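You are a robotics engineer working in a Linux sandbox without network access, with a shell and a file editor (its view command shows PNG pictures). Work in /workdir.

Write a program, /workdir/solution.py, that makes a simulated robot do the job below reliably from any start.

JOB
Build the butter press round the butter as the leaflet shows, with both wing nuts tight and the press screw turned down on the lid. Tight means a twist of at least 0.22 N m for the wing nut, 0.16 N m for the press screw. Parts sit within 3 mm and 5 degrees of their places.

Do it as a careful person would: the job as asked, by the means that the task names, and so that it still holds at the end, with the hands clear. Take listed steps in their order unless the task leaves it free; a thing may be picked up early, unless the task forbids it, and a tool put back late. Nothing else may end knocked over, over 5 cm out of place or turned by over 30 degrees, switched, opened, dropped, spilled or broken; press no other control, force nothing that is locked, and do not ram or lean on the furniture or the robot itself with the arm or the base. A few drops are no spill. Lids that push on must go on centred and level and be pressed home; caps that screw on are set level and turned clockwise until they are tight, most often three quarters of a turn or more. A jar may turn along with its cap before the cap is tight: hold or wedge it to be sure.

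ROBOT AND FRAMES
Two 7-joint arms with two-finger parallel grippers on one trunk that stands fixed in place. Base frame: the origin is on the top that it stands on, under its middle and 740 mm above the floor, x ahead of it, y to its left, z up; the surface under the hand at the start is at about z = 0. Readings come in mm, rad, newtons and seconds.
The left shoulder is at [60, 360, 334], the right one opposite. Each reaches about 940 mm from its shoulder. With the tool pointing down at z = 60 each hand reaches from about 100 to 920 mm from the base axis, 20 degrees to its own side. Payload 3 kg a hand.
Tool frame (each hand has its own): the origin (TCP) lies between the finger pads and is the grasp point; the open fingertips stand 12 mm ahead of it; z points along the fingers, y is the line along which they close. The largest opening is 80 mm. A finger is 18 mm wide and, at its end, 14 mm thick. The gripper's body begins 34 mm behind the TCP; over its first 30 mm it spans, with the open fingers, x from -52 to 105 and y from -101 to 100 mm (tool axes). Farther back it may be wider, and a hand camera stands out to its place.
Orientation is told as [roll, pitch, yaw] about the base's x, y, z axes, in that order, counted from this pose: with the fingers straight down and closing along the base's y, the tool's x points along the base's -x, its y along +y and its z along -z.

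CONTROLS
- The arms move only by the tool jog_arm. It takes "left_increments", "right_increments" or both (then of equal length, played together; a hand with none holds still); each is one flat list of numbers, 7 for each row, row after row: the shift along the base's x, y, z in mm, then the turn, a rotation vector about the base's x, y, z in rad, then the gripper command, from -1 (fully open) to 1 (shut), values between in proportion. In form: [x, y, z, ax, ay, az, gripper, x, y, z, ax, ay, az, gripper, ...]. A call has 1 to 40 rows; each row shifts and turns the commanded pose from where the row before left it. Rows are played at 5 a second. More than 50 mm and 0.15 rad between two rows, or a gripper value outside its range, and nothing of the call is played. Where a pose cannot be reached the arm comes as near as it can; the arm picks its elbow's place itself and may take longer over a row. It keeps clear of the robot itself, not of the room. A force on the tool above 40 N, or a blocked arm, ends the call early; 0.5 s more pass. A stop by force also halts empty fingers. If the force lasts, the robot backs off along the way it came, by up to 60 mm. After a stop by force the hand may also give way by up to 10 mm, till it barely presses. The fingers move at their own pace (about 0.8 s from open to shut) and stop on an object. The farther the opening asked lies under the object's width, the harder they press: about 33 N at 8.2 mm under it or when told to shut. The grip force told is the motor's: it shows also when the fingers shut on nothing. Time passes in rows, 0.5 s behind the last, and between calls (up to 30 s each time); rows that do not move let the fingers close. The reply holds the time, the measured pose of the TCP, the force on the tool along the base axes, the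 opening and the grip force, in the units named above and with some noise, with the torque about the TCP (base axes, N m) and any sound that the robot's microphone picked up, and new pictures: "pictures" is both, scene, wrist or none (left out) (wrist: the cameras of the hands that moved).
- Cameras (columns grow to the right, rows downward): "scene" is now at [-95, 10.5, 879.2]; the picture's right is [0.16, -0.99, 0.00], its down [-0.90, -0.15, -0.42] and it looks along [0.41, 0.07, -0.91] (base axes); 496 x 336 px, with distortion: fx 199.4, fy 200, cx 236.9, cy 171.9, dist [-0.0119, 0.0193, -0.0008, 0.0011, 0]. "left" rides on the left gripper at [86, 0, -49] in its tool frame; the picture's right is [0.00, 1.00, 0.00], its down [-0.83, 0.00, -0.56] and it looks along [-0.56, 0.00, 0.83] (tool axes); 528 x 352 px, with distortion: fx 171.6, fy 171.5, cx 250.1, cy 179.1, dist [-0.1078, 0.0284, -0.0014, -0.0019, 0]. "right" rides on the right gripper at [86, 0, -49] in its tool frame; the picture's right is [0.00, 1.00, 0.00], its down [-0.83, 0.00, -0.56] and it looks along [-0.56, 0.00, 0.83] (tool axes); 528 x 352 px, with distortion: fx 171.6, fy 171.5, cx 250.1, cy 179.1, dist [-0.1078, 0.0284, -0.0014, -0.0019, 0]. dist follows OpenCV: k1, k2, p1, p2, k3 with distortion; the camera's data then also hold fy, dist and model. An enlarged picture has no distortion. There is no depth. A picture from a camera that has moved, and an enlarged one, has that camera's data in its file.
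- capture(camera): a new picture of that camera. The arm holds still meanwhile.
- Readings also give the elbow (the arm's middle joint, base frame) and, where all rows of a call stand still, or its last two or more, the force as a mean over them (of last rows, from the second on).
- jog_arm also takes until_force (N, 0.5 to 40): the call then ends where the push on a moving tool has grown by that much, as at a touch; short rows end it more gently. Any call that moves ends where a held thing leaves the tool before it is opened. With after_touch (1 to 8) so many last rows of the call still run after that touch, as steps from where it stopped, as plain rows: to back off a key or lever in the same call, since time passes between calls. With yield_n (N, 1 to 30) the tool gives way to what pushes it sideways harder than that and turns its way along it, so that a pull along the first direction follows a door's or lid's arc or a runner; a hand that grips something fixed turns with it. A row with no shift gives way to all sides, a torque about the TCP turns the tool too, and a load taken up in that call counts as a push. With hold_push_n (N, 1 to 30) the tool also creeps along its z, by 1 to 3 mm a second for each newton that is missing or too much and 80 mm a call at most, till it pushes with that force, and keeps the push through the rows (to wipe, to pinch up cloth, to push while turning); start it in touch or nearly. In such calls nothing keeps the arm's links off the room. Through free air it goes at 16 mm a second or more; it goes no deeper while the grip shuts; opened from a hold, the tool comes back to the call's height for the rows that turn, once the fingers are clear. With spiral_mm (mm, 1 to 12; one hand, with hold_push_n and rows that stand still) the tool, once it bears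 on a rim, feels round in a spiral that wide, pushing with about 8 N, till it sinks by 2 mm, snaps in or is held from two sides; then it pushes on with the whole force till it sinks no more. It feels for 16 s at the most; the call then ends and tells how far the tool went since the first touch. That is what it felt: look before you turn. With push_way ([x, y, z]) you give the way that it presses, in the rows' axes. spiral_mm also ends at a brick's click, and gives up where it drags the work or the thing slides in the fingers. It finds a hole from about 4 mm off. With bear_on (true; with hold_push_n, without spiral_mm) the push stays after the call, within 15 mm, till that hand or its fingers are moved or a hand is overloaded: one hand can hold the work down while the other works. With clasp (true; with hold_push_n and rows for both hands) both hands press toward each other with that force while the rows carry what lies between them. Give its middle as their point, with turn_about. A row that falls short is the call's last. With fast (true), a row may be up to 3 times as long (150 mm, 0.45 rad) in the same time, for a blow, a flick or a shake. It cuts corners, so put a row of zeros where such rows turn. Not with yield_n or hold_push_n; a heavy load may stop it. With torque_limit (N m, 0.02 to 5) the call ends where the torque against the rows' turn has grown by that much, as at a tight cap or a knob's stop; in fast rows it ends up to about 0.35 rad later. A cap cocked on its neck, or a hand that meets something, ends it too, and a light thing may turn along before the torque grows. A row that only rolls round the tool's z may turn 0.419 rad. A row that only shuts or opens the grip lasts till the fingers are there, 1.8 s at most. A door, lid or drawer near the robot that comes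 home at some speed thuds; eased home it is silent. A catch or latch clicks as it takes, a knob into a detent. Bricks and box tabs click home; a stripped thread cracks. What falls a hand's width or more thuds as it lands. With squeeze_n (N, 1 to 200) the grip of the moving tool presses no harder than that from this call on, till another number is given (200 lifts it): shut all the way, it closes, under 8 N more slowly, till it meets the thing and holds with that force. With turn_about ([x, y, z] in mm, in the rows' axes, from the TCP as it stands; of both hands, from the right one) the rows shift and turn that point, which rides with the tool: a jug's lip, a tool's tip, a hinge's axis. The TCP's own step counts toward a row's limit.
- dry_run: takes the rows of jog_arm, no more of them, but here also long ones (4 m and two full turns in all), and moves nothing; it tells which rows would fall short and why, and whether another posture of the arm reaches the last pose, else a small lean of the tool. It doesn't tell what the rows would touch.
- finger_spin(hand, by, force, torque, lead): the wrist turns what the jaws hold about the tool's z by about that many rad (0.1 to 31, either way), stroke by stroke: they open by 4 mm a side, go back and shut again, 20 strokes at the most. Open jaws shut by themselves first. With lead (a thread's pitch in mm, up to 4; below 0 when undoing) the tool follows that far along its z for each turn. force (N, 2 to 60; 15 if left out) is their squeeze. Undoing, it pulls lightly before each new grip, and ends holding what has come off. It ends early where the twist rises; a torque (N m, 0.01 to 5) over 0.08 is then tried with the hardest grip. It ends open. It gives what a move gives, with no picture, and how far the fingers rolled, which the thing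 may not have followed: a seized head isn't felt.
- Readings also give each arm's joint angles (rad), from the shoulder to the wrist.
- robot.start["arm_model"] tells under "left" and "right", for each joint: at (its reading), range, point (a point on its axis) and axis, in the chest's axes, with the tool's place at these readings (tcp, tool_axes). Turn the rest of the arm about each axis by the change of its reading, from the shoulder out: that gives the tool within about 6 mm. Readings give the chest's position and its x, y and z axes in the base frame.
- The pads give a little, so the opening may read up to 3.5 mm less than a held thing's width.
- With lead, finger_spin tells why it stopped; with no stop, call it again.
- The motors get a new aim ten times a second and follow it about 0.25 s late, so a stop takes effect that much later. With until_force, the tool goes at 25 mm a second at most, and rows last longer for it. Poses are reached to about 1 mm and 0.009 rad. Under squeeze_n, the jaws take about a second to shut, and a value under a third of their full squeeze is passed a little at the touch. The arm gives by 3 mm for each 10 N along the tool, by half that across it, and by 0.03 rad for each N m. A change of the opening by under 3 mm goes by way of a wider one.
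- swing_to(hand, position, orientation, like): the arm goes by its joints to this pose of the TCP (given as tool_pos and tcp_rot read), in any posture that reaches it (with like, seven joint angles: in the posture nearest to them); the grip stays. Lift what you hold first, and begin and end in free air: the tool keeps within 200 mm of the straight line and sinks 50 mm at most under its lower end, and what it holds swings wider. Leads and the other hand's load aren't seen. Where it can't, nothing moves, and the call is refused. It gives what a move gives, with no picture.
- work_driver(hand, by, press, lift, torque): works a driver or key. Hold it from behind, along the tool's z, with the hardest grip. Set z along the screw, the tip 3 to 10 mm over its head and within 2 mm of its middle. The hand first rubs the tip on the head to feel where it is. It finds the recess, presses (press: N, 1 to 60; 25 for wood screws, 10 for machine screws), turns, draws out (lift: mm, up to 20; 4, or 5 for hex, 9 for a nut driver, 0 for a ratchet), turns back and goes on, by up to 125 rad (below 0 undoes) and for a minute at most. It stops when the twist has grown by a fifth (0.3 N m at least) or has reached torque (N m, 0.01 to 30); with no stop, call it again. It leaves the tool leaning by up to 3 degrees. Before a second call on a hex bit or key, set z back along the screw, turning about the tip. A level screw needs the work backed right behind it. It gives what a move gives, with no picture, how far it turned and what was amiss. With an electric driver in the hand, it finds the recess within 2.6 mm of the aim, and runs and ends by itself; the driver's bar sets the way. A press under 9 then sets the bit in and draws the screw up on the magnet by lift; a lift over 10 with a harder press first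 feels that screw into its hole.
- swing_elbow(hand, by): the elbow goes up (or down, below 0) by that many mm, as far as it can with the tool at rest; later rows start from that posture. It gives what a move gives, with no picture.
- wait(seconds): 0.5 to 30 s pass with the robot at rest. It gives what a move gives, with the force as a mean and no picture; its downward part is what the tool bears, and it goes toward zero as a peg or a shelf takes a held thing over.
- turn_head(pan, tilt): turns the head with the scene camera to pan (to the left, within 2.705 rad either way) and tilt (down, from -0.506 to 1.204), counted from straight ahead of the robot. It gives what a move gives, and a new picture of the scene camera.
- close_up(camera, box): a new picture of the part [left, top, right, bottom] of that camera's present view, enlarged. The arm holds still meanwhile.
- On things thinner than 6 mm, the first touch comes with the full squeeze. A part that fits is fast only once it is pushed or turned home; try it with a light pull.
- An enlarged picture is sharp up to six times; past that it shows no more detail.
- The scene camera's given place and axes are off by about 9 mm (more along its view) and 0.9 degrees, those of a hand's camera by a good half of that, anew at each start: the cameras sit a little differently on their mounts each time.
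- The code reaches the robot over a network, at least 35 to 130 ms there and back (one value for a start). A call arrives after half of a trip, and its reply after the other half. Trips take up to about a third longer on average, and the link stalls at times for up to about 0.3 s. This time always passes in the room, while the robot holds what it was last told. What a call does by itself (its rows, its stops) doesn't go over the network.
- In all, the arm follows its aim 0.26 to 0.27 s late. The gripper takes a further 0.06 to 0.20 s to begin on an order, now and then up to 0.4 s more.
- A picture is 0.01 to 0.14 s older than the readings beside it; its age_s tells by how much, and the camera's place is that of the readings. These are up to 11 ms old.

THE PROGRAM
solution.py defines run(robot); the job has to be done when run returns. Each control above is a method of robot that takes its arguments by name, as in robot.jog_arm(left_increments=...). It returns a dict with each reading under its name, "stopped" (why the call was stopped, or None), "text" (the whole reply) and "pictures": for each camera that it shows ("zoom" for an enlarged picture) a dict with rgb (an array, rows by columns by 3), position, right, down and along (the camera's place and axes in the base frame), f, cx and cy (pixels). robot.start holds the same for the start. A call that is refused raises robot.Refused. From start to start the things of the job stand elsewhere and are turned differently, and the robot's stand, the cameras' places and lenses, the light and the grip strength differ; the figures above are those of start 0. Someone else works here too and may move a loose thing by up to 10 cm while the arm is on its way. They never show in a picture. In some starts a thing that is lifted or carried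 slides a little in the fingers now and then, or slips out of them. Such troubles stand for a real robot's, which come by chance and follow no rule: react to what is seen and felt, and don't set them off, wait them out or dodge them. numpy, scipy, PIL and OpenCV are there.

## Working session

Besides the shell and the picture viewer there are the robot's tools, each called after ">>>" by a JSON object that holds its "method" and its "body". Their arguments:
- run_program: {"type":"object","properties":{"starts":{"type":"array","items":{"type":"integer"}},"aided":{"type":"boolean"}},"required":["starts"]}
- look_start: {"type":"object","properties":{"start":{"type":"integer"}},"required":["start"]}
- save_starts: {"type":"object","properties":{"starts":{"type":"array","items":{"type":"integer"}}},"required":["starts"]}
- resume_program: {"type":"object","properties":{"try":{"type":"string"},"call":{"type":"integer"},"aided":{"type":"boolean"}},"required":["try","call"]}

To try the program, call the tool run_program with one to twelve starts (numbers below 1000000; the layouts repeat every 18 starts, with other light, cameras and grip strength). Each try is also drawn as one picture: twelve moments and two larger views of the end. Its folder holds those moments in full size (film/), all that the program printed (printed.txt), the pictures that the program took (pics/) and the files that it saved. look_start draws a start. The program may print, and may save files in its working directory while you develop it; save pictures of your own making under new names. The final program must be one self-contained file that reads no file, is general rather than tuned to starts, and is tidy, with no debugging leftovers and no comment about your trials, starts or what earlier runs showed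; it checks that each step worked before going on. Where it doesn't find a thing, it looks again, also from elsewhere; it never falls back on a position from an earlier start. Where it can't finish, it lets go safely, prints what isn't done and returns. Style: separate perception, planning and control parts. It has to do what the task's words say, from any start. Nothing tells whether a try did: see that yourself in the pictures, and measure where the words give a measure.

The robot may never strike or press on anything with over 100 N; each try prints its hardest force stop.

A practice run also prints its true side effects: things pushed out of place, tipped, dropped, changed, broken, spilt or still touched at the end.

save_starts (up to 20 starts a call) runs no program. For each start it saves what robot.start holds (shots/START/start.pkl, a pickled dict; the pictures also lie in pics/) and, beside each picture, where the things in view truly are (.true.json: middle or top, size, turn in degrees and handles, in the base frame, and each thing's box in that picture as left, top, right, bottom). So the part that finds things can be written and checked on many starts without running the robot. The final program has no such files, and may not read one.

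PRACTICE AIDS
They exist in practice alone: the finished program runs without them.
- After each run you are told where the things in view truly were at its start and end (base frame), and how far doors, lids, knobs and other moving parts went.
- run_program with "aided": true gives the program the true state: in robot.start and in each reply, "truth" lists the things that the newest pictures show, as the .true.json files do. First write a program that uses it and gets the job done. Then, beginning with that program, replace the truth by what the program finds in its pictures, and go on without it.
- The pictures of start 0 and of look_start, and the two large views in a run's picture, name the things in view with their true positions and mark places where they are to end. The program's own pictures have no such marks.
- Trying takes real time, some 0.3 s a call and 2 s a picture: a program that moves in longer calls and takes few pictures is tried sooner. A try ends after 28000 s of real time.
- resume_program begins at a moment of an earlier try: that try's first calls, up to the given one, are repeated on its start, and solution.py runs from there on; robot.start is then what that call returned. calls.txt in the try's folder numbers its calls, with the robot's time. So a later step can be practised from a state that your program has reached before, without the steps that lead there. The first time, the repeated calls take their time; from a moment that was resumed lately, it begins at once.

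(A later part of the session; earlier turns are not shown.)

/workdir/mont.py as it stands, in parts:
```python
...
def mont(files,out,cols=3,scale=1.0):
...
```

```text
truly, at the start (base frame, mm): press board middle [342.0, 79.0, 79.0], turned -92.0 degrees; pattern plate middle [162.0, 211.0, 9.0], turned -105.0 degrees; butter block middle [275.0, 442.0, 24.0], turned -100.0 degrees; long mould side middle [432.0, 398.0, 45.0], turned -100.0 degrees; short mould end middle [448.0, -178.0, 40.0], turned -88.0 degrees; brass clamp middle [194.0, -95.0, 18.0], turned -93.0 degrees; long mould side middle [483.0, 388.0, 45.0], turned -100.0 degrees; short mould end middle [451.0, -238.0, 40.0], turned -88.0 degrees; brass clamp middle [229.0, -165.0, 18.0], turned -108.0 degrees; pressing lid middle [340.0, -311.0, 17.0], turned -109.0 degrees; crossbar middle [492.0, 35.0, 11.0], turned -97.0 degrees; wing nut middle [203.0, -238.0, 11.0], turned -88.0 degrees; wing nut middle [260.0, -325.0, 11.0], turned -115.0 degrees; press screw middle [453.0, -296.0, 44.0], turned -88.0 degrees; leaflet middle [638.0, 70.0, 133.0], turned -90.0 degrees; grooved block middle [457.0, 393.0, 9.0], turned -100.0 degrees
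truly, at the end (base frame, mm): press board middle [342.0, 79.0, 79.0], turned -92.0 degrees; pattern plate middle [162.0, 211.0, 9.0], turned -105.0 degrees; butter block middle [275.0, 442.0, 24.0], turned -100.0 degrees; long mould side middle [432.0, 398.0, 45.0], turned -100.0 degrees; short mould end middle [448.0, -178.0, 40.0], turned -88.0 degrees; brass clamp middle [194.0, -95.0, 18.0], turned -93.0 degrees; long mould side middle [483.0, 388.0, 45.0], turned -100.0 degrees; short mould end middle [451.0, -238.0, 40.0], turned -88.0 degrees; brass clamp middle [229.0, -165.0, 18.0], turned -108.0 degrees; pressing lid middle [340.0, -311.0, 17.0], turned -109.0 degrees; crossbar middle [492.0, 35.0, 11.0], turned -97.0 degrees; wing nut middle [203.0, -238.0, 11.0], turned -88.0 degrees; wing nut middle [260.0, -325.0, 11.0], turned -115.0 degrees; press screw middle [453.0, -296.0, 44.0], turned -88.0 degrees; holding block middle [451.0, -238.0, 12.0], turned -88.0 degrees; grooved block middle [457.0, 393.0, 9.0], turned -100.0 degrees
[0.024, -0.12, -0.023, 2.124, -0.003, 1.733, 0.003] [0.147, -0.077, 0.086, 2.079, 0.136, 1.723, 0.211]
right go [452.   60.  345.8] err [ 0.22 -0.2   0.63] [-0.     0.005  0.002] q [0.429, 0.326, 0.323, 1.595, 0.236, 1.611, 0.719] F [-0.1, 0.2, 0.4] t 6.1
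right go [344.1  91.  255.2] err [-1.08 -0.55 -0.61] [ 0.    -0.     0.003] q [0.592, 0.325, 0.522, 1.845, -0.281, 1.463, -0.183] F [0.7, -0.8, -0.3] t 9.8
right go [272.7 100.4 243. ] err [-0.39 -0.44  0.42] [-0.0024 -0.0076 -0.003 ] q [0.644, -0.003, 0.483, 2.318, 0.058, 0.834, 1.393] F [0.1, -0.5, 0.0] t 13.8
right go [452.   60.  345.8] err [ 0.22 -0.7  -0.37] [ 0.0018  0.004  -0.001 ] q [0.428, 0.325, 0.323, 1.602, 0.237, 1.607, 0.717] F [0.1, 0.0, -0.1] t 16.5
right go [ 443.7 -240.   351.2] err [-0.37  0.3   1.13] [ 0.0033 -0.004  -0.0022] q [0.134, -0.086, 0.094, 2.082, 0.138, 1.723, 0.208] F [-0.4, -0.8, 0.0] t 18.8
left go [452.   60.  345.8] err [ 0.62  0.9  -0.77] [-0.0061  0.001  -0.0016] q [0.291, 0.093, 0.262, 1.892, 0.237, 1.59, 0.506] F [0.2, 0.1, -0.1] t 21.8
left go [344.1  67.  255.2] err [-0.48  0.25  0.79] [-0.0026 -0.0023  0.0011] q [0.457, -0.099, 0.433, 2.347, -0.183, 1.283, -0.431] F [-0.8, 0.3, -0.4] t 26.0
left go [272.7  57.6 243. ] err [-0.69  0.44 -0.18] [-0.0031  0.0032  0.0021] q [0.417, -0.471, 0.545, 2.731, 0.379, 0.876, 0.96] F [0.1, 0.1, -0.3] t 30.0
left go [452.   60.  345.8] err [-0.18  0.4   0.23] [-0.0018  0.001   0.001 ] q [0.26, 0.091, 0.297, 1.892, 0.234, 1.592, 0.517] F [0.0, -0.2, -0.1] t 32.8
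left go [443.7 360.  351.2] err [-0.87  0.   -0.37] [ 0.    -0.008  0.002] q [-0.01, -0.127, 0.01, 2.131, 0.002, 1.726, 0.0] F [-0.2, -0.4, 0.9] t 35.7

start 16: the program ran to its end; ended at 39 s after 27 calls; force stops 0; side effects: none; picture: runs/006_start16/film.png
truly, at the start (base frame, mm): press board middle [283.0, 49.0, 79.0], turned -65.0 degrees; pattern plate middle [242.0, 287.0, 9.0], turned -100.0 degrees; butter block middle [243.0, 478.0, 24.0], turned -121.0 degrees; long mould side middle [387.0, 319.0, 45.0], turned -94.0 degrees; short mould end middle [469.0, -199.0, 40.0], turned -74.0 degrees; brass clamp middle [263.0, -136.0, 18.0], turned -91.0 degrees; long mould side middle [439.0, 315.0, 45.0], turned -94.0 degrees; short mould end middle [486.0, -256.0, 40.0], turned -74.0 degrees; brass clamp middle [350.0, -188.0, 18.0], turned -87.0 degrees; pressing lid middle [357.0, -317.0, 17.0], turned -114.0 degrees; crossbar middle [456.0, 20.0, 11.0], turned -89.0 degrees; wing nut middle [246.0, -256.0, 11.0], turned -117.0 degrees; wing nut middle [156.0, -231.0, 11.0], turned -114.0 degrees; press screw middle [502.0, -312.0, 44.0], turned -74.0 degrees; leaflet middle [617.0, 126.0, 133.0], turned -89.0 degrees; holding block middle [486.0, -256.0, 12.0], turned -74.0 degrees
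truly, at the end (base frame, mm): press board middle [283.0, 49.0, 79.0], turned -65.0 degrees; pattern plate middle [242.0, 287.0, 9.0], turned -100.0 degrees; butter block middle [243.0, 478.0, 24.0], turned -121.0 degrees; long mould side middle [387.0, 319.0, 45.0], turned -94.0 degrees; short mould end middle [469.0, -199.0, 40.0], turned -74.0 degrees; brass clamp middle [263.0, -136.0, 18.0], turned -91.0 degrees; long mould side middle [439.0, 315.0, 45.0], turned -94.0 degrees; short mould end middle [486.0, -256.0, 40.0], turned -74.0 degrees; brass clamp middle [350.0, -188.0, 18.0], turned -87.0 degrees; pressing lid middle [357.0, -317.0, 17.0], turned -114.0 degrees; crossbar middle [456.0, 20.0, 11.0], turned -89.0 degrees; wing nut middle [246.0, -256.0, 11.0], turned -117.0 degrees; wing nut middle [156.0, -231.0, 11.0], turned -114.0 degrees; press screw middle [502.0, -312.0, 44.0], turned -74.0 degrees; holding block middle [486.0, -256.0, 12.0], turned -74.0 degrees; grooved block middle [413.0, 317.0, 9.0], turned -94.0 degrees
[0.017, -0.12, -0.014, 2.126, 0.003, 1.731, 0.0] [0.162, -0.084, 0.07, 2.087, 0.134, 1.717, 0.209]
right go [452.   60.  345.8] err [ 0.82 -2.6  -1.77] [ 0.0026 -0.001  -0.0064] q [0.438, 0.318, 0.305, 1.613, 0.243, 1.597, 0.714] F [-0.3, 0.8, -0.3] t 6.7
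right go [285.1  61.  255.2] err [-1.08 -1.35  1.69] [ 0.    -0.     0.009] q [0.606, 0.148, 0.541, 2.063, -0.185, 1.396, -0.176] F [-0.2, 1.3, 0.9] t 11.3
right go [213.7  70.4 243. ] err [ 0.11  1.16 -1.28] [-0.0016  0.0015 -0.0019] q [0.618, -0.164, 0.597, 2.477, 0.195, 0.815, 1.375] F [0.7, 0.7, -0.2] t 15.4
right go [452.   60.  345.8] err [ 1.42 -0.3   1.83] [ 0.0044  0.005  -0.0004] q [0.412, 0.328, 0.34, 1.593, 0.234, 1.611, 0.721] F [0.1, 0.0, -0.9] t 18.3
right go [ 443.7 -240.   351.2] err [-1.17 -0.9  -1.07] [ 0.0017 -0.001  -0.0051] q [0.117, -0.084, 0.11, 2.087, 0.14, 1.721, 0.208] F [-0.7, -0.1, -0.9] t 20.6
left go [452.   60.  345.8] err [-0.28 -1.1  -0.07] [ 0.0018 -0.001   0.001 ] q [0.286, 0.094, 0.274, 1.89, 0.232, 1.592, 0.518] F [-0.6, 0.0, -0.2] t 23.6
left go [285.1  37.  255.2] err [1.52 1.45 0.79] [-0.0003  0.0018 -0.0021] q [0.52, -0.129, 0.501, 2.367, -0.11, 1.307, -0.346] F [-0.1, -0.3, -0.6] t 27.3
left go [213.7  27.6 243. ] err [-0.59 -0.26 -1.48] [-0.0016 -0.0015  0.0041] q [0.494, -0.518, 0.658, 2.74, 0.464, 0.888, 1.079] F [-0.3, 0.8, -0.7] t 32.2
left go [452.   60.  345.8] err [-2.28  1.    2.93] [ 0.0018 -0.001   0.001 ] q [0.255, 0.086, 0.305, 1.894, 0.23, 1.597, 0.52] F [-0.5, 0.5, 0.0] t 35.9
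left go [443.7 360.  351.2] err [ 2.13  0.2  -1.87] [ 0.0025 -0.004   0.0003] q [-0.017, -0.115, 0.017, 2.122, 0.0, 1.728, 0.0] F [0.3, 0.0, -0.7] t 38.9

start 17: the program ran to its end; ended at 36 s after 27 calls; force stops 0; side effects: none; picture: runs/006_start17/film.png
truly, at the start (base frame, mm): press board middle [334.0, 89.0, 79.0], turned -90.0 degrees; pattern plate middle [194.0, 291.0, 9.0], turned -67.0 degrees; butter block middle [263.0, 479.0, 24.0], turned -113.0 degrees; long mould side middle [392.0, 342.0, 45.0], turned -85.0 degrees; short mould end middle [443.0, -121.0, 40.0], turned -73.0 degrees; brass clamp middle [193.0, -40.0, 18.0], turned -76.0 degrees; long mould side middle [444.0, 347.0, 45.0], turned -85.0 degrees; short mould end middle [460.0, -179.0, 40.0], turned -73.0 degrees; brass clamp middle [184.0, -178.0, 18.0], turned -121.0 degrees; pressing lid middle [323.0, -275.0, 17.0], turned -95.0 degrees; crossbar middle [442.0, 110.0, 11.0], turned -90.0 degrees; wing nut middle [188.0, -257.0, 11.0], turned -116.0 degrees; wing nut middle [222.0, -329.0, 11.0], turned -90.0 degrees; press screw middle [477.0, -234.0, 44.0], turned -73.0 degrees; holding block middle [460.0, -179.0, 12.0], turned -73.0 degrees; leaflet middle [638.0, 70.0, 133.0], turned -90.0 degrees
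truly, at the end (base frame, mm): press board middle [334.0, 89.0, 79.0], turned -90.0 degrees; pattern plate middle [194.0, 291.0, 9.0], turned -67.0 degrees; butter block middle [263.0, 479.0, 24.0], turned -113.0 degrees; long mould side middle [392.0, 342.0, 45.0], turned -85.0 degrees; short mould end middle [443.0, -121.0, 40.0], turned -73.0 degrees; brass clamp middle [193.0, -40.0, 18.0], turned -76.0 degrees; long mould side middle [444.0, 347.0, 45.0], turned -85.0 degrees; short mould end middle [460.0, -179.0, 40.0], turned -73.0 degrees; brass clamp middle [184.0, -178.0, 18.0], turned -121.0 degrees; pressing lid middle [323.0, -275.0, 17.0], turned -95.0 degrees; crossbar middle [442.0, 110.0, 11.0], turned -90.0 degrees; wing nut middle [188.0, -257.0, 11.0], turned -116.0 degrees; wing nut middle [222.0, -329.0, 11.0], turned -90.0 degrees; press screw middle [477.0, -234.0, 44.0], turned -73.0 degrees; holding block middle [460.0, -179.0, 12.0], turned -73.0 degrees; grooved block middle [418.0, 344.0, 9.0], turned -85.0 degrees
[0.031, -0.113, -0.031, 2.122, -0.005, 1.728, -0.002] [0.154, -0.079, 0.075, 2.075, 0.134, 1.726, 0.202]
right go [452.   60.  345.8] err [-0.68  0.4  -3.07] [-0.0044 -0.001   0.0004] q [0.438, 0.325, 0.316, 1.606, 0.232, 1.6, 0.721] F [-1.2, -1.1, -0.5] t 6.4
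right go [336.1 101.  255.2] err [-0.68 -0.95  1.99] [-0.0036  0.0024  0.0041] q [0.613, 0.34, 0.524, 1.817, -0.279, 1.482, -0.168] F [0.5, 0.6, 0.3] t 10.8
right go [264.7 110.4 243. ] err [ 0.81 -0.44  0.82] [ 0.0016 -0.0016 -0.0071] q [0.67, 0.014, 0.476, 2.297, 0.058, 0.838, 1.415] F [-0.2, -0.2, 0.3] t 14.9
right go [452.   60.  345.8] err [-2.58 -0.8  -0.47] [ 0.0044 -0.004   0.0026] q [0.436, 0.312, 0.316, 1.618, 0.239, 1.595, 0.712] F [0.0, -0.9, -0.3] t 17.5
right go [ 443.7 -240.   351.2] err [ 5.03  2.6  -1.07] [-0.0017  0.003  -0.0009] q [0.145, -0.061, 0.089, 2.061, 0.136, 1.726, 0.213] F [-0.4, -0.3, -0.5] t 19.7
left go [452.   60.  345.8] err [1.02 1.   1.13] [-0.0018  0.001  -0.001 ] q [0.298, 0.094, 0.255, 1.885, 0.234, 1.599, 0.511] F [0.4, 0.1, -0.4] t 22.7
left go [336.1  77.  255.2] err [-0.58 -0.15  1.39] [ 0.002   0.0003 -0.002 ] q [0.468, -0.136, 0.422, 2.384, -0.175, 1.283, -0.443] F [0.2, 0.3, 0.8] t 26.9
left go [264.7  67.6 243. ] err [ 0.11  0.34 -1.18] [-0.0009  0.0029  0.006 ] q [0.422, -0.515, 0.546, 2.765, 0.401, 0.887, 0.948] F [0.1, 0.7, 0.9] t 30.9
left go [452.   60.  345.8] err [-0.18  0.8  -0.07] [ 0.0018 -0.006   0.004 ] q [0.255, 0.087, 0.304, 1.897, 0.23, 1.585, 0.52] F [-1.0, -0.2, 0.4] t 33.5
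left go [443.7 360.  351.2] err [ 0.83 -0.6   1.93] [-0.     0.005  0.002] q [-0.016, -0.117, 0.016, 2.115, 0.002, 1.744, 0.0] F [-0.6, -0.6, -1.1] t 35.9
```

```bash
cd /workdir && ls -la . src runs && cat src/a_geometry.py && cat xlib.py && cat kin.py && cat mont.py
```

```text
.:
total 88
drwxr-xr-x  8 agent agent 4096 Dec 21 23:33 .
drwxr-xr-x 22 root  root  4096 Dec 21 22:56 ..
-rw-r--r--  1 agent agent 1024 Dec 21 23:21 ba1.py
-rw-r--r--  1 agent agent  955 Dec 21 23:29 ba2.py
-rw-r--r--  1 agent agent 1851 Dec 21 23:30 ba3.py
-rw-r--r--  1 agent agent 1846 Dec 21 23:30 ba4.py
-rw-r--r--  1 agent agent 1336 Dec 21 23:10 e1.py
-rw-r--r--  1 agent agent 2386 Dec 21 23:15 e2.py
-rw-r--r--  1 agent agent 2811 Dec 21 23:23 e3.py
-rw-r--r--  1 agent agent 1362 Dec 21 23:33 e4.py
-rw-r--r--  1 agent agent 1523 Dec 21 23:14 kin.py
-rw-r--r--  1 agent agent  610 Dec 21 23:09 mont.py
drwxr-xr-x  2 agent agent 4096 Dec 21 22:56 pics
drwxr-xr-x 18 agent agent 4096 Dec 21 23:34 runs
drwxr-xr-x 20 agent agent 4096 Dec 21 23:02 shots
-rw-r--r--  1 agent agent 3802 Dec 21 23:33 solution.py
drwxr-xr-x  2 agent agent 4096 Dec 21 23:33 src
drwxr-xr-x  3 agent agent 4096 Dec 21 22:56 start0
drwxr-xr-x  2 agent agent 4096 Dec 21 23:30 tmp
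-rw-r--r--  1 agent agent 5788 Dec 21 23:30 vis0.py
-rw-r--r--  1 agent agent 2440 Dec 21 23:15 xlib.py

runs:
total 72
drwxr-xr-x 18 agent agent 4096 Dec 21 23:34 .
drwxr-xr-x  8 agent agent 4096 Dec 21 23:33 ..
drwxr-xr-x  4 agent agent 4096 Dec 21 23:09 002_start0
drwxr-xr-x  4 agent agent 4096 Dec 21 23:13 003_start0
drwxr-xr-x  4 agent agent 4096 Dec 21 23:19 004_start0
drwxr-xr-x  4 agent agent 4096 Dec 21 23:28 005_start0
drwxr-xr-x  4 agent agent 4096 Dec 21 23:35 006_start1
drwxr-xr-x  4 agent agent 4096 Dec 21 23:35 006_start12
drwxr-xr-x  4 agent agent 4096 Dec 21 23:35 006_start13
drwxr-xr-x  4 agent agent 4096 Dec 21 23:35 006_start16
drwxr-xr-x  4 agent agent 4096 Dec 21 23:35 006_start17
drwxr-xr-x  4 agent agent 4096 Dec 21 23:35 006_start2
drwxr-xr-x  4 agent agent 4096 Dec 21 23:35 006_start3
drwxr-xr-x  4 agent agent 4096 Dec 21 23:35 006_start4
drwxr-xr-x  4 agent agent 4096 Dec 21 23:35 006_start5
drwxr-xr-x  4 agent agent 4096 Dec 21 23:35 006_start6
drwxr-xr-x  4 agent agent 4096 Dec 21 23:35 006_start7
drwxr-xr-x  4 agent agent 4096 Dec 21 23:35 006_start8

src:
total 16
drwxr-xr-x 2 agent agent 4096 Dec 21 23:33 .
drwxr-xr-x 8 agent agent 4096 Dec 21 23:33 ..
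-rw-r--r-- 1 agent agent 6619 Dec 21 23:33 a_geometry.py
"""Builds the butter press round the butter, step by step as its leaflet shows.

Lengths are in mm, angles in rad, and poses are 4 x 4 matrices in the base frame.
The file has five parts: geometry, the kit, perception, planning and control,
and at the end the job itself.
"""
import itertools
from dataclasses import dataclass, field

import cv2
import numpy as np
from scipy.spatial.transform import Rotation

# ======================================================================================
# Geometry
# ======================================================================================

UP = np.array([0.0, 0.0, 1.0])


def shift(x=0.0, y=0.0, z=0.0):
    pose = np.eye(4)
    pose[:3, 3] = x, y, z
    return pose


def turn(x=0.0, y=0.0, z=0.0):
    """The pose that turns by the rotation vector (x, y, z)."""
    pose = np.eye(4)
    pose[:3, :3] = cv2.Rodrigues(np.array([x, y, z], float))[0]
    return pose


def inverse(pose):
    result = np.eye(4)
    result[:3, :3] = pose[:3, :3].T
    result[:3, 3] = -pose[:3, :3].T @ pose[:3, 3]
    return result


def apply(pose, points):
    return np.asarray(points, float) @ pose[:3, :3].T + pose[:3, 3]


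def rotation_vector(pose):
    return Rotation.from_matrix(pose[:3, :3]).as_rotvec()


def difference(start, end):
    """Shift and rotation vector, in base axes, that lead from one pose to another."""
    return np.r_[end[:3, 3] - start[:3, 3], rotation_vector(end[:3, :3] @ start[:3, :3].T)]


def advance(pose, step):
    """The opposite of difference."""
    result = turn(*step[3:]) @ pose
    result[:3, 3] = pose[:3, 3] + step[:3]
    return result


def heading(pose):
    return float(np.arctan2(pose[1, 0], pose[0, 0]))


def wrap(angle):
    return (angle + np.pi) % (2 * np.pi) - np.pi


def unit(vectors):
    return vectors / (np.linalg.norm(vectors, axis=-1, keepdims=True) + 1e-12)


def norm(vector):
    return float(np.linalg.norm(vector))


DOWN = np.diag([-1.0, 1.0, -1.0, 1.0])       # the tool at roll, pitch and yaw of zero


class Shape:
    """A rigid thing: solid boxes and upright cylinders, and the edges a camera can follow."""

    SPACING = 3.0

    def __init__(self):
        self.boxes, self.cylinders = [], []
        self.points, self.tangents = np.zeros((0, 3)), np.zeros((0, 3))

    def _add_edge(self, points, tangents):
        self.points = np.vstack([self.points, points])
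        self.tangents = np.vstack([self.tangents, unit(tangents)])

    def line(self, start, end):
        start, span = np.array(start, float), np.subtract(end, start)
        count = int(np.clip(norm(span) / self.SPACING, 3, 24))
        steps = np.linspace(0, 1, count + 2)[1:-1, None]
        self._add_edge(start + steps * span, np.tile(span, (count, 1)))
        return self

    def loop(self, corners):
        for start, end in zip(corners, corners[1:] + corners[:1]):
            self.line(start, end)
        return self

    def rectangle(self, x, y, z):
        return self.loop([(x[0], y[0], z), (x[1], y[0], z), (x[1], y[1], z), (x[0], y[1], z)])

    def circle(self, x, y, z, radius):
        angles = np.linspace(0, 2 * np.pi, int(np.clip(3 * radius, 14, 40)), endpoint=False)
        outward = np.c_[np.cos(angles), np.sin(angles), 0 * angles]
        self._add_edge([x, y, z] + radius * outward, np.cross(UP, outward))
        return self

    def solid(self, x, y, z):
        self.boxes.append(np.sort(np.array([x, y, z], float), axis=1).T)
        return self

    def box(self, x, y, z, chamfer=0.0):
        """A solid box with its edges; the lower ones may be chamfered."""
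        self.solid(x, y, (z[0] + chamfer, z[1]))
        self.rectangle(x, y, z[1]).rectangle(x, y, z[0] + chamfer)
        for corner in itertools.product(x, y):
            self.line((*corner, z[0] + chamfer), (*corner, z[1]))
        if chamfer:
            x, y = ((low + chamfer, high - chamfer) for low, high in (sorted(x), sorted(y)))
            self.solid(x, y, z).rectangle(x, y, z[0])
        return self

    def cylinder(self, x, y, radius, z, rims=()):
        self.cylinders.append((x, y, radius, *z))
        for height in rims:
            self.circle(x, y, height, radius)
        return self

    def hull_boxes(self):
        """Lower and upper corners of boxes that hold all the solids."""
        rounds = [[(x - r, y - r, low), (x + r, y + r, high)] for x, y, r, low, high in self.cylinders]
        return np.array(self.boxes + rounds, float)

    def corners(self):
        boxes = self.hull_boxes()
        return np.array(list(itertools.product(*zip(boxes[:, 0].min(0), boxes[:, 1].max(0)))))

    def centre(self):
        return self.corners().mean(0)

    def edges_from(self, eye):
        """Points and tangents of all edges, with the cylinders' outlines as seen from eye."""
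        points, tangents = [self.points], [self.tangents]
        for x, y, radius, low, high in self.cylinders:
            distance = np.hypot(eye[0] - x, eye[1] - y)
            if distance > radius:
                heights = np.linspace(low, high, int(np.clip((high - low) / 2.5, 4, 14)) + 2)[1:-1]
                toward = np.arctan2(eye[1] - y, eye[0] - x)
                for angle in toward + np.array([-1, 1]) * np.arccos(radius / distance):
                    foot = [x + radius * np.cos(angle), y + radius * np.sin(angle), 0]
                    points.append(foot + heights[:, None] * UP)
                    tangents.append(np.tile(UP, (len(heights), 1)))
        return np.vstack(points), np.vstack(tangents)

    def blocks(self, eye, points, shrink=0.2):
        """Which of the straight ways from eye to the points pass through a solid."""
        way = points - eye
        way[np.abs(way) < 1e-9] = 1e-9
        blocked = np.zeros(len(points), bool)
        for low, high in self.boxes:
            a, b = (low + shrink - eye) / way, (high - shrink - eye) / way
            blocked |= np.minimum(a, b).max(1).clip(min=0) < np.maximum(a, b).min(1).clip(max=1)
        for x, y, radius, low, high in self.cylinders:
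            offset = eye[:2] - [x, y]
            square = (way[:, :2] ** 2).sum(1)
            middle = -way[:, :2] @ offset / square
            half = middle ** 2 - (offset @ offset - (radius - shrink) ** 2) / square
            half = np.sqrt(half.clip(min=0))
            a, b = (low + shrink - eye[2]) / way[:, 2], (high - shrink - eye[2]) / way[:, 2]
            enter = np.maximum(middle - half, np.minimum(a, b)).clip(min=0)
            blocked |= enter < np.minimum(middle + half, np.maximum(a, b)).clip(max=1)
        return blocked


def span(half):
    return (-half, half)
import numpy as np, pickle, cv2
from scipy.spatial.transform import Rotation as Rot
R0=np.diag([-1.,1,-1])
def rpy2R(r): return Rot.from_euler('xyz',r).as_matrix()@R0
def R2rpy(R): return Rot.from_matrix(R@R0).as_euler('xyz')
def rv(v): return Rot.from_rotvec(v).as_matrix()
def Rz(a): return rv([0,0,a])
def Ry(a): return rv([0,a,0])
def Rx(a): return rv([a,0,0])
CAMP=np.array([86,0,-49.]); CAMZ=np.array([-.562,0,.827])
class X:
    def __init__(s,robot):
        s.r=robot; s.last=dict(robot.start); s.g={'left':-1,'right':-1}; s.shots=[]
    def upd(s,r):
        s.last.update(r); return r
    def pose(s,h): return np.array(s.last[h+'_tool_pos']),rpy2R(s.last[h+'_tcp_rot'])
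    def rows(s,h,p,R,step=40,astep=.14):
        p0,Rr=s.pose(h); d=np.array(p,float)-p0; w=Rot.from_matrix(R@Rr.T).as_rotvec()
        n=int(max(1,np.ceil(np.linalg.norm(d)/step),np.ceil(np.linalg.norm(w)/astep)))
        return [[*(d/n),*(w/n),s.g[h]]]*n
    def jog(s,h,rows,**k):
        r=None
        for i in range(0,len(rows),40):
            r=s.upd(s.r.jog_arm(**{h+'_increments':[float(x) for row in rows[i:i+40] for x in row]},**k))
            if r['stopped']: print('STOP',r['stopped']); break
        return r
    def go(s,h,p,R,step=40,verbose=True,**k):
        r=s.jog(h,s.rows(h,p,R,step),**k)
        p1,R1=s.pose(h)
        if verbose: print(h,'go',np.round(p,1),'err',np.round(p1-p,2),np.round(Rot.from_matrix(R1@R.T).as_rotvec(),4),'q',s.last[h+'_joint angles'],'F',s.last[h+'_force'],'t',s.last['clock'])
        return r
    def view(s,h,target,dist,yaw,pitch=0,roll=0):
        R=Rz(yaw)@Ry(pitch)@Rx(roll)@R0
        c=np.array(target)-dist*(R@CAMZ)
        return s.go(h,c-R@CAMP,R)
    def shot(s,h,box=None,tag=''):
        r=s.r.capture(camera=h) if box is None else s.r.close_up(camera=h,box=[int(b) for b in box])
        pic=list(r['pictures'].values())[0]
        s.shots.append(dict(pic=pic,hand=h,tag=tag,box=box,truth=r.get('truth'),pose=s.pose(h) if h!='scene' else None))
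        return r
    def zoom(s,h,z,tag='',c=(250,179)):
        w,hh=264/z,176/z
        return s.shot(h,[c[0]-w,c[1]-hh,c[0]+w,c[1]+hh],tag)
    def save(s,f='shots.pkl'): pickle.dump(s.shots,open(f,'wb'))
def still(x,h,n=2,**k): return x.jog(h,[[0,0,0,0,0,0,x.g[h]]]*n,**k)
def width2g(w): return 1-2*w/80
def grip(x,h,w,**k):
    x.g[h]=width2g(w); return still(x,h,1,**k)
def yawR(deg):
    a=(deg+90)%180-90
    return Rz(np.radians(a))@R0
import numpy as np, pickle, re
from xlib import *
d=pickle.load(open('shots/0/start.pkl','rb'))
class Kin:
    def __init__(s,m,chest):
        s.at=np.array(m['at']); s.lim=np.array(m['range']); s.pt=np.array(m['point'])+chest; s.ax=np.array(m['axis']); s.ax/=np.linalg.norm(s.ax,axis=1)[:,None]
        s.tcp=np.array(m['tcp'])+chest; s.R=np.array(m['tool_axes']).T
    def fk(s,q):
        R=np.eye(3); t=np.zeros(3); P=[];A=[]
        for i in range(7):
            P.append(R@s.pt[i]+t); A.append(R@s.ax[i])
            r=rv(s.ax[i]*(q[i]-s.at[i])); t=t+R@(s.pt[i]-r@s.pt[i]); R=R@r
        return R@s.tcp+t,R@s.R,np.array(P),np.array(A)
K={h:Kin(d['arm_model'][h],np.array(d['chest position'])) for h in ('left','right')}
if __name__=='__main__':
    for l in open('runs/003_start0/printed.txt'):
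        m=re.match(r'(left|right) go \[(.*?)\] err \[(.*?)\] \[.*?\] q \[(.*?)\]',l)
        if m:
            p=np.array(m[2].split(),float)+np.array(m[3].split(),float); q=np.array(m[4].split(','),float)
            pp,R,P,A=K[m[1]].fk(q); print(m[1],np.round(pp-p,1),round(np.linalg.norm(P[4]-P[0])),np.round(P[3]),end=' | ')
    for s in range(0,18,4):
        e=pickle.load(open(f'shots/{s}/start.pkl','rb'))
        print(s,{c:(p['f'],p['cx'],p['cy'],p['dist'],p['rgb'].shape) for c,p in e['pictures'].items()})
        for h in('left','right'):
            p=e['pictures'][h]; R=rpy2R(e[h+'_tcp_rot']); print(np.round(R.T@(p['position']-e[h+'_tool_pos']),1),np.round(R.T@p['along'],3),np.round(R.T@p['right'],3))
import sys,cv2,numpy as np
def mont(files,out,cols=3,scale=1.0):
    ims=[cv2.imread(f) if isinstance(f,str) else f for f in files]
    h=max(i.shape[0] for i in ims); w=max(i.shape[1] for i in ims)
    rows=-(-len(ims)//cols)
    M=np.zeros((rows*h,cols*w,3),np.uint8)
    for k,i in enumerate(ims):
        M[k//cols*h:k//cols*h+i.shape[0],k%cols*w:k%cols*w+i.shape[1]]=i
    if scale!=1: M=cv2.resize(M,None,fx=scale,fy=scale,interpolation=cv2.INTER_CUBIC if scale>1 else cv2.INTER_AREA)
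    cv2.imwrite(out,M)
if __name__=='__main__':
    mont(sys.argv[4:],sys.argv[1],int(sys.argv[2]),float(sys.argv[3]))
```

```bash
cd /workdir && cat vis0.py && cat e4.py && cat ba4.py | head -150
```

```text
import numpy as np, cv2, pickle
from scipy.spatial.transform import Rotation as Rot
from scipy.optimize import least_squares
from xlib import *
class Shape:
    def __init__(s): s.seg=[]; s.boxes=[]; s.cyls=[]; s.sil=[]
    def line(s,a,b,n=None):
        a=np.array(a,float);b=np.array(b,float); s.seg.append(('l',a,b,n or 12)); return s
    def loop(s,pts,n=None):
        for a,b in zip(pts,pts[1:]+pts[:1]): s.line(a,b,n)
        return s
    def rect(s,x0,x1,y0,y1,z,n=None): return s.loop([(x0,y0,z),(x1,y0,z),(x1,y1,z),(x0,y1,z)],n)
    def box(s,x0,x1,y0,y1,z0,z1,edges=True,bottom=True,n=None):
        s.boxes.append((np.array([x0,y0,z0]),np.array([x1,y1,z1])))
        if edges:
            s.rect(x0,x1,y0,y1,z1,n)
            if bottom: s.rect(x0,x1,y0,y1,z0,n)
            for x in(x0,x1):
                for y in(y0,y1): s.line((x,y,z0),(x,y,z1),5)
        return s
    def circle(s,x,y,z,r): s.seg.append(('c',np.array([x,y,z]),r,24)); return s
    def cyl(s,x,y,r,z0,z1,top=True,bottom=False,sil=True):
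        s.cyls.append((x,y,r,z0,z1))
        if top: s.circle(x,y,z1,r)
        if bottom: s.circle(x,y,z0,r)
        if sil: s.sil.append((x,y,r,z0,z1))
        return s
    def samples(s,cam):
        P=[];T=[]
        for k,a,b,n in s.seg:
            t=(np.arange(n)+1)/(n+1)
            if k=='l': P.append(a+t[:,None]*(b-a)); T.append(np.tile((b-a)/np.linalg.norm(b-a),(n,1)))
            else:
                an=np.arange(n)/n*2*np.pi; P.append(a+b*np.c_[np.cos(an),np.sin(an),0*an]); T.append(np.c_[-np.sin(an),np.cos(an),0*an])
        for x,y,r,z0,z1 in s.sil:
            d=np.hypot(cam[0]-x,cam[1]-y); a0=np.arctan2(cam[1]-y,cam[0]-x); da=np.arccos(min(1,r/d)); t=(np.arange(8)+1)/9
            for sg in(-1,1):
                P.append(np.c_[np.full(8,x+r*np.cos(a0+sg*da)),np.full(8,y+r*np.sin(a0+sg*da)),z0+t*(z1-z0)]); T.append(np.tile([0,0,1.],(8,1)))
        return np.vstack(P),np.vstack(T)
    def hides(s,P,cam,e=.25):
        D=cam-P; D[np.abs(D)<1e-9]=1e-9; h=np.zeros(len(P),bool)
        for lo,hi in s.boxes:
            a=(lo+e-P)/D;b=(hi-e-P)/D
            h|=np.maximum(np.minimum(a,b).max(1),0)<np.minimum(np.maximum(a,b).min(1),1)
        for x,y,r,z0,z1 in s.cyls:
            q=P[:,:2]-[x,y]; A=(D[:,:2]**2).sum(1);B=(q*D[:,:2]).sum(1);C=(q*q).sum(1)-(r-e)**2; disc=B*B-A*C; sq=np.sqrt(np.maximum(disc,0))
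            a=(z0+e-P[:,2])/D[:,2]; b=(z1-e-P[:,2])/D[:,2]
            h|=(disc>0)&(np.maximum.reduce([(-B-sq)/A,np.minimum(a,b),0*a])<np.minimum.reduce([(-B+sq)/A,np.maximum(a,b),0*a+1]))
        return h
class View:
    def __init__(s,pic):
        s.rgb=pic['rgb']; s.f=pic['f']; s.fy=pic.get('fy',s.f); s.c=np.array([pic["cx"],pic["cy"]])-.5
        if 'dist' in pic: s.rgb=cv2.undistort(s.rgb,np.array([[s.f,0,s.c[0]],[0,s.fy,s.c[1]],[0,0,1]]),np.array(pic['dist']))
        s.p0=np.array(pic['position']); s.C0=Rot.from_matrix(np.array([pic['right'],pic['down'],pic['along']]).T).as_matrix()
        s.img=cv2.GaussianBlur(s.rgb.astype(np.float32),(0,0),.7)
    def cam(s,cal): return s.p0+s.C0@cal[:3], s.C0@rv(cal[3:6]/1000)
    def proj(s,P,cal):
        p,C=s.cam(cal); Q=(P-p)@C
        return Q[:,:2]/Q[:,2:]*[s.f,s.fy]*(1+cal[6]/1000)+s.c+cal[7:9]
    def search(s,uv,n,rng):
        o=np.arange(-rng,rng+.01,.5); t=np.c_[-n[:,1],n[:,0]]
        pr=0
        for k in(-2,0,2):
            g=(uv+k*t)[:,None]+o[None,:,None]*n[:,None]
            pr=pr+cv2.remap(s.img,g[...,0].astype(np.float32),g[...,1].astype(np.float32),cv2.INTER_LINEAR)/3
        G=np.linalg.norm(pr[:,2:]-pr[:,:-2],axis=2); o=o[1:-1]
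        pk=(G[:,1:-1]>G[:,:-2])&(G[:,1:-1]>=G[:,2:])
        sc=np.where(pk,G[:,1:-1]*np.exp(-.5*(o[1:-1]/(rng*.6))**2),0); k=sc.argmax(1)+1; i=np.arange(len(k))
        a,b,c=G[i,k-1],G[i,k],G[i,k+1]
        return o[k]+.25*(a-c)/np.minimum(a-2*b+c,-1e-6), np.where(sc.max(1)>0,b,0)
def bundle(items,params,free,rngs=(14,10,6,4,3,3),verbose=True,priors={}):
    """items: (view,hand,fn) fn(params)->(shape,R,t)"""
    def cal(pp,h): return np.array([pp.get(h+k,0) for k in('x','y','z','a','b','c')]+[pp.get(k,0) for k in('f','u0','v0')])
    pp=dict(params)
    for rng in rngs:
        obs=[]
        for v,h,fn in items:
            sh,R,t=fn(pp); c=cal(pp,h); cam=R.T@(v.cam(c)[0]-t); P,T=sh.samples(cam); ok=~sh.hides(P,cam)
            uv=v.proj(P@R.T+t,c); d=v.proj((P+.1*T)@R.T+t,c)-uv; d/=np.linalg.norm(d,axis=1)[:,None]+1e-9; n=np.c_[d[:,1],-d[:,0]]
            H,W=v.rgb.shape[:2]; ok&=(uv[:,0]>6)&(uv[:,0]<W-6)&(uv[:,1]>6)&(uv[:,1]<H-6)
            o,g=v.search(uv,n,rng); ok&=g>4
            obs.append((ok,(uv+o[:,None]*n)[ok],n[ok]))
        def res(x,split=False):
            q=dict(pp); q.update(zip(free,x)); out=[]; cache={}
            for (v,h,fn),(ok,m,n) in zip(items,obs):
                if fn not in cache: cache[fn]=fn(q)
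                sh,R,t=cache[fn]; c=cal(q,h); P,T=sh.samples(R.T@(v.cam(c)[0]-t))
                out.append(((v.proj(P[ok]@R.T+t,c)-m)*n).sum(1))
            return out if split else np.concatenate(out+[np.array([(q[k]-params.get(k,0))*.02 for k in free])])
        r=least_squares(res,[pp.get(k,0) for k in free],loss='cauchy',f_scale=rng/6,max_nfev=6)
        pp.update(zip(free,r.x))
    if verbose: print({k:round(float(pp[k]),2) for k in free}); print('med res',[round(float(np.median(np.abs(o))),2) for o in res(r.x,True)])
    ims=[]
    for v,h,fn in items:
        sh,R,t=fn(pp); c=cal(pp,h); cam=R.T@(v.cam(c)[0]-t); P,T=sh.samples(cam); ok=~sh.hides(P,cam)
        im=np.ascontiguousarray(cv2.resize(v.rgb[...,::-1],None,fx=2,fy=2,interpolation=cv2.INTER_CUBIC))
        for u in v.proj(P[ok]@R.T+t,c): cv2.circle(im,tuple(int(a) for a in np.clip((u+.5)*2-.5,-1e4,1e4)*16),20,(0,255,0),-1,cv2.LINE_AA,4)
        ims.append(im)
    return pp,ims
def run(robot):
    x=X(robot)
    def both(pl,Rl,pr,Rr):
        a=x.rows('left',pl,Rl); b=x.rows('right',pr,Rr); n=max(len(a),len(b))+1
        z=[[0,0,0,0,0,0,-1]]
        a=a+z*(n-len(a)); b=b+z*(n-len(b))
        r=x.upd(robot.jog_arm(left_increments=[float(v) for r in a for v in r],right_increments=[float(v) for r in b for v in r]))
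        if r['stopped']: print(r['stopped'])
    def cam(c,yaw,pitch):
        R=Rz(yaw)@Ry(pitch)@R0; return np.array(c)-R@CAMP,R
    pl,_=x.pose('left'); pr,_=x.pose('right')
    both([pl[0],pl[1],390],R0,[pr[0],pr[1],390],R0)
    both(*cam([400,360,440],0,.596),*cam([400,-240,440],0,.596))
    x.shot('left',[109,60,391,248],'survey'); x.shot('right',[109,60,391,248],'survey'); x.shot('right',None,'wide')
    print(x.last['left_joint angles'],x.last['right_joint angles'])
    B=[t for t in robot.start['truth'] if t['name']=='press board'][0]['centre']; B=np.array([B[0],B[1],40])
    for h,sg in(('right',1),('left',-1)):
        x.go(h,*cam([400,60,430],0,.5)); still(x,h,1); x.shot(h,[118,80,382,256],'mid')
        for yaw,pitch,d in((1.4*sg,.45,300),(-.3*sg,.05,300)):
            x.view(h,B,d,yaw,pitch); still(x,h,1); x.zoom(h,1.8,'cal')
        x.go(h,*cam([400,60,430],0,.5))
        x.go(h,*cam([400,-240 if sg>0 else 360,440],0,.596))
    for s in x.shots: s['truth0']=robot.start['truth']
    x.save()
from vis0 import *; import mont
S=pickle.load(open('runs/003_start0/shots.pkl','rb')); S5=pickle.load(open('runs/005_start0/shots.pkl','rb'))
def pose(p,k): return Rz(np.radians(p[k+'a'])),np.array([p[k+'x'],p[k+'y'],0])
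def plate(p):
    s=Shape(); s.box(-49,49,-26.5,26.5,p['Pz'],18); return s,*pose(p,'P')
def butter(p):
    s=Shape(); s.box(-p['Ul'],p['Ul'],-p['Uw'],p['Uw'],4,44,bottom=False); return s,*pose(p,'U')
def sides(p):
    s=Shape(); s.box(-p['Gl'],p['Gl'],-p['Gw'],p['Gw'],0,18)
    for k in '12':
        y=p['S'+k]; x=p['Sx'+k]; s.box(x-78,x+78,y-7,y+7,18,82,edges=False); a,b,d=p['g0'],p['g1'],7-p['gd']
        pts=[(-78,-7),(78,-7),(78,7),(b,7),(b,d),(a,d),(a,7),(-a,7),(-a,d),(-b,d),(-b,7),(-78,7)]
        s.loop([(x+u,y+v,82) for u,v in pts],6)
        for u in(-78,78):
            for v in(-7,7): s.line((x+u,y+v,20),(x+u,y+v,82),6)
    return s,*pose(p,'G')
def bar(p):
    s=Shape(); s.box(-125,125,-17,17,0,p['Xh'],n=20); s.circle(0,0,22,p['Xr']); s.circle(0,0,22,p['Xi'])
    for g in(-1,1): s.circle(g*108,0,p['Xh'],p['Xo'])
    return s,*pose(p,'X')
P=dict(Px=258,Py=298,Pa=-82,Pz=8,Ux=237,Uy=472,Ua=-117,Ul=46,Uw=24,Gx=435,Gy=320,Ga=-100,Gl=88,Gw=45,S1=-26,S2=26,Sx1=0,Sx2=0,g0=49.5,g1=63.5,gd=5,Xx=463,Xy=74,Xa=-81,Xh=20,Xr=12,Xi=7,Xo=4.7)
V=lambda i:View(S[i]['pic'])
items=[(V(i),'l',plate) for i in (30,32,33)]+[(V(i),'l',butter) for i in(35,)]+[(V(i),'l',sides) for i in(36,37,38)]+[(V(i),'l',bar) for i in(39,40)]
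cal=['l'+k for k in 'xyzabc']; po=[a+b for a in 'PUGX' for b in 'xya']
P,ims=bundle(items,P,cal,rngs=(30,20,14,10))
P,ims=bundle(items,P,cal+po+'Gl Gw S1 S2 Sx1 Sx2'.split(),rngs=(12,8,6))
P,ims=bundle(items,P,cal+po+'f Pz Ul Uw Gl Gw S1 S2 Sx1 Sx2 g0 g1 gd Xh Xr Xi Xo'.split(),rngs=(6,4,3))
mont.mont([ims[i] for i in (2,3,4,6,7,8)],'tmp/b.png',3,.6)
pickle.dump(P,open('tmp/PL.pkl','wb'))
```

```bash
cd /workdir && cat > tmp/m1.py <<'E'
import pickle,sys,cv2; sys.path.insert(0,'/workdir')
from mont import mont
ims=[]
for s in (1,2,3,4):
    S=pickle.load(open(f'runs/006_start{s}/shots.pkl','rb'))
    ims+=[S[i]['pic']['rgb'][...,::-1] for i in (0,3,1)]
mont(ims,'tmp/a.png',3,1)
E
python tmp/m1.py
```

```text
(no output)
```

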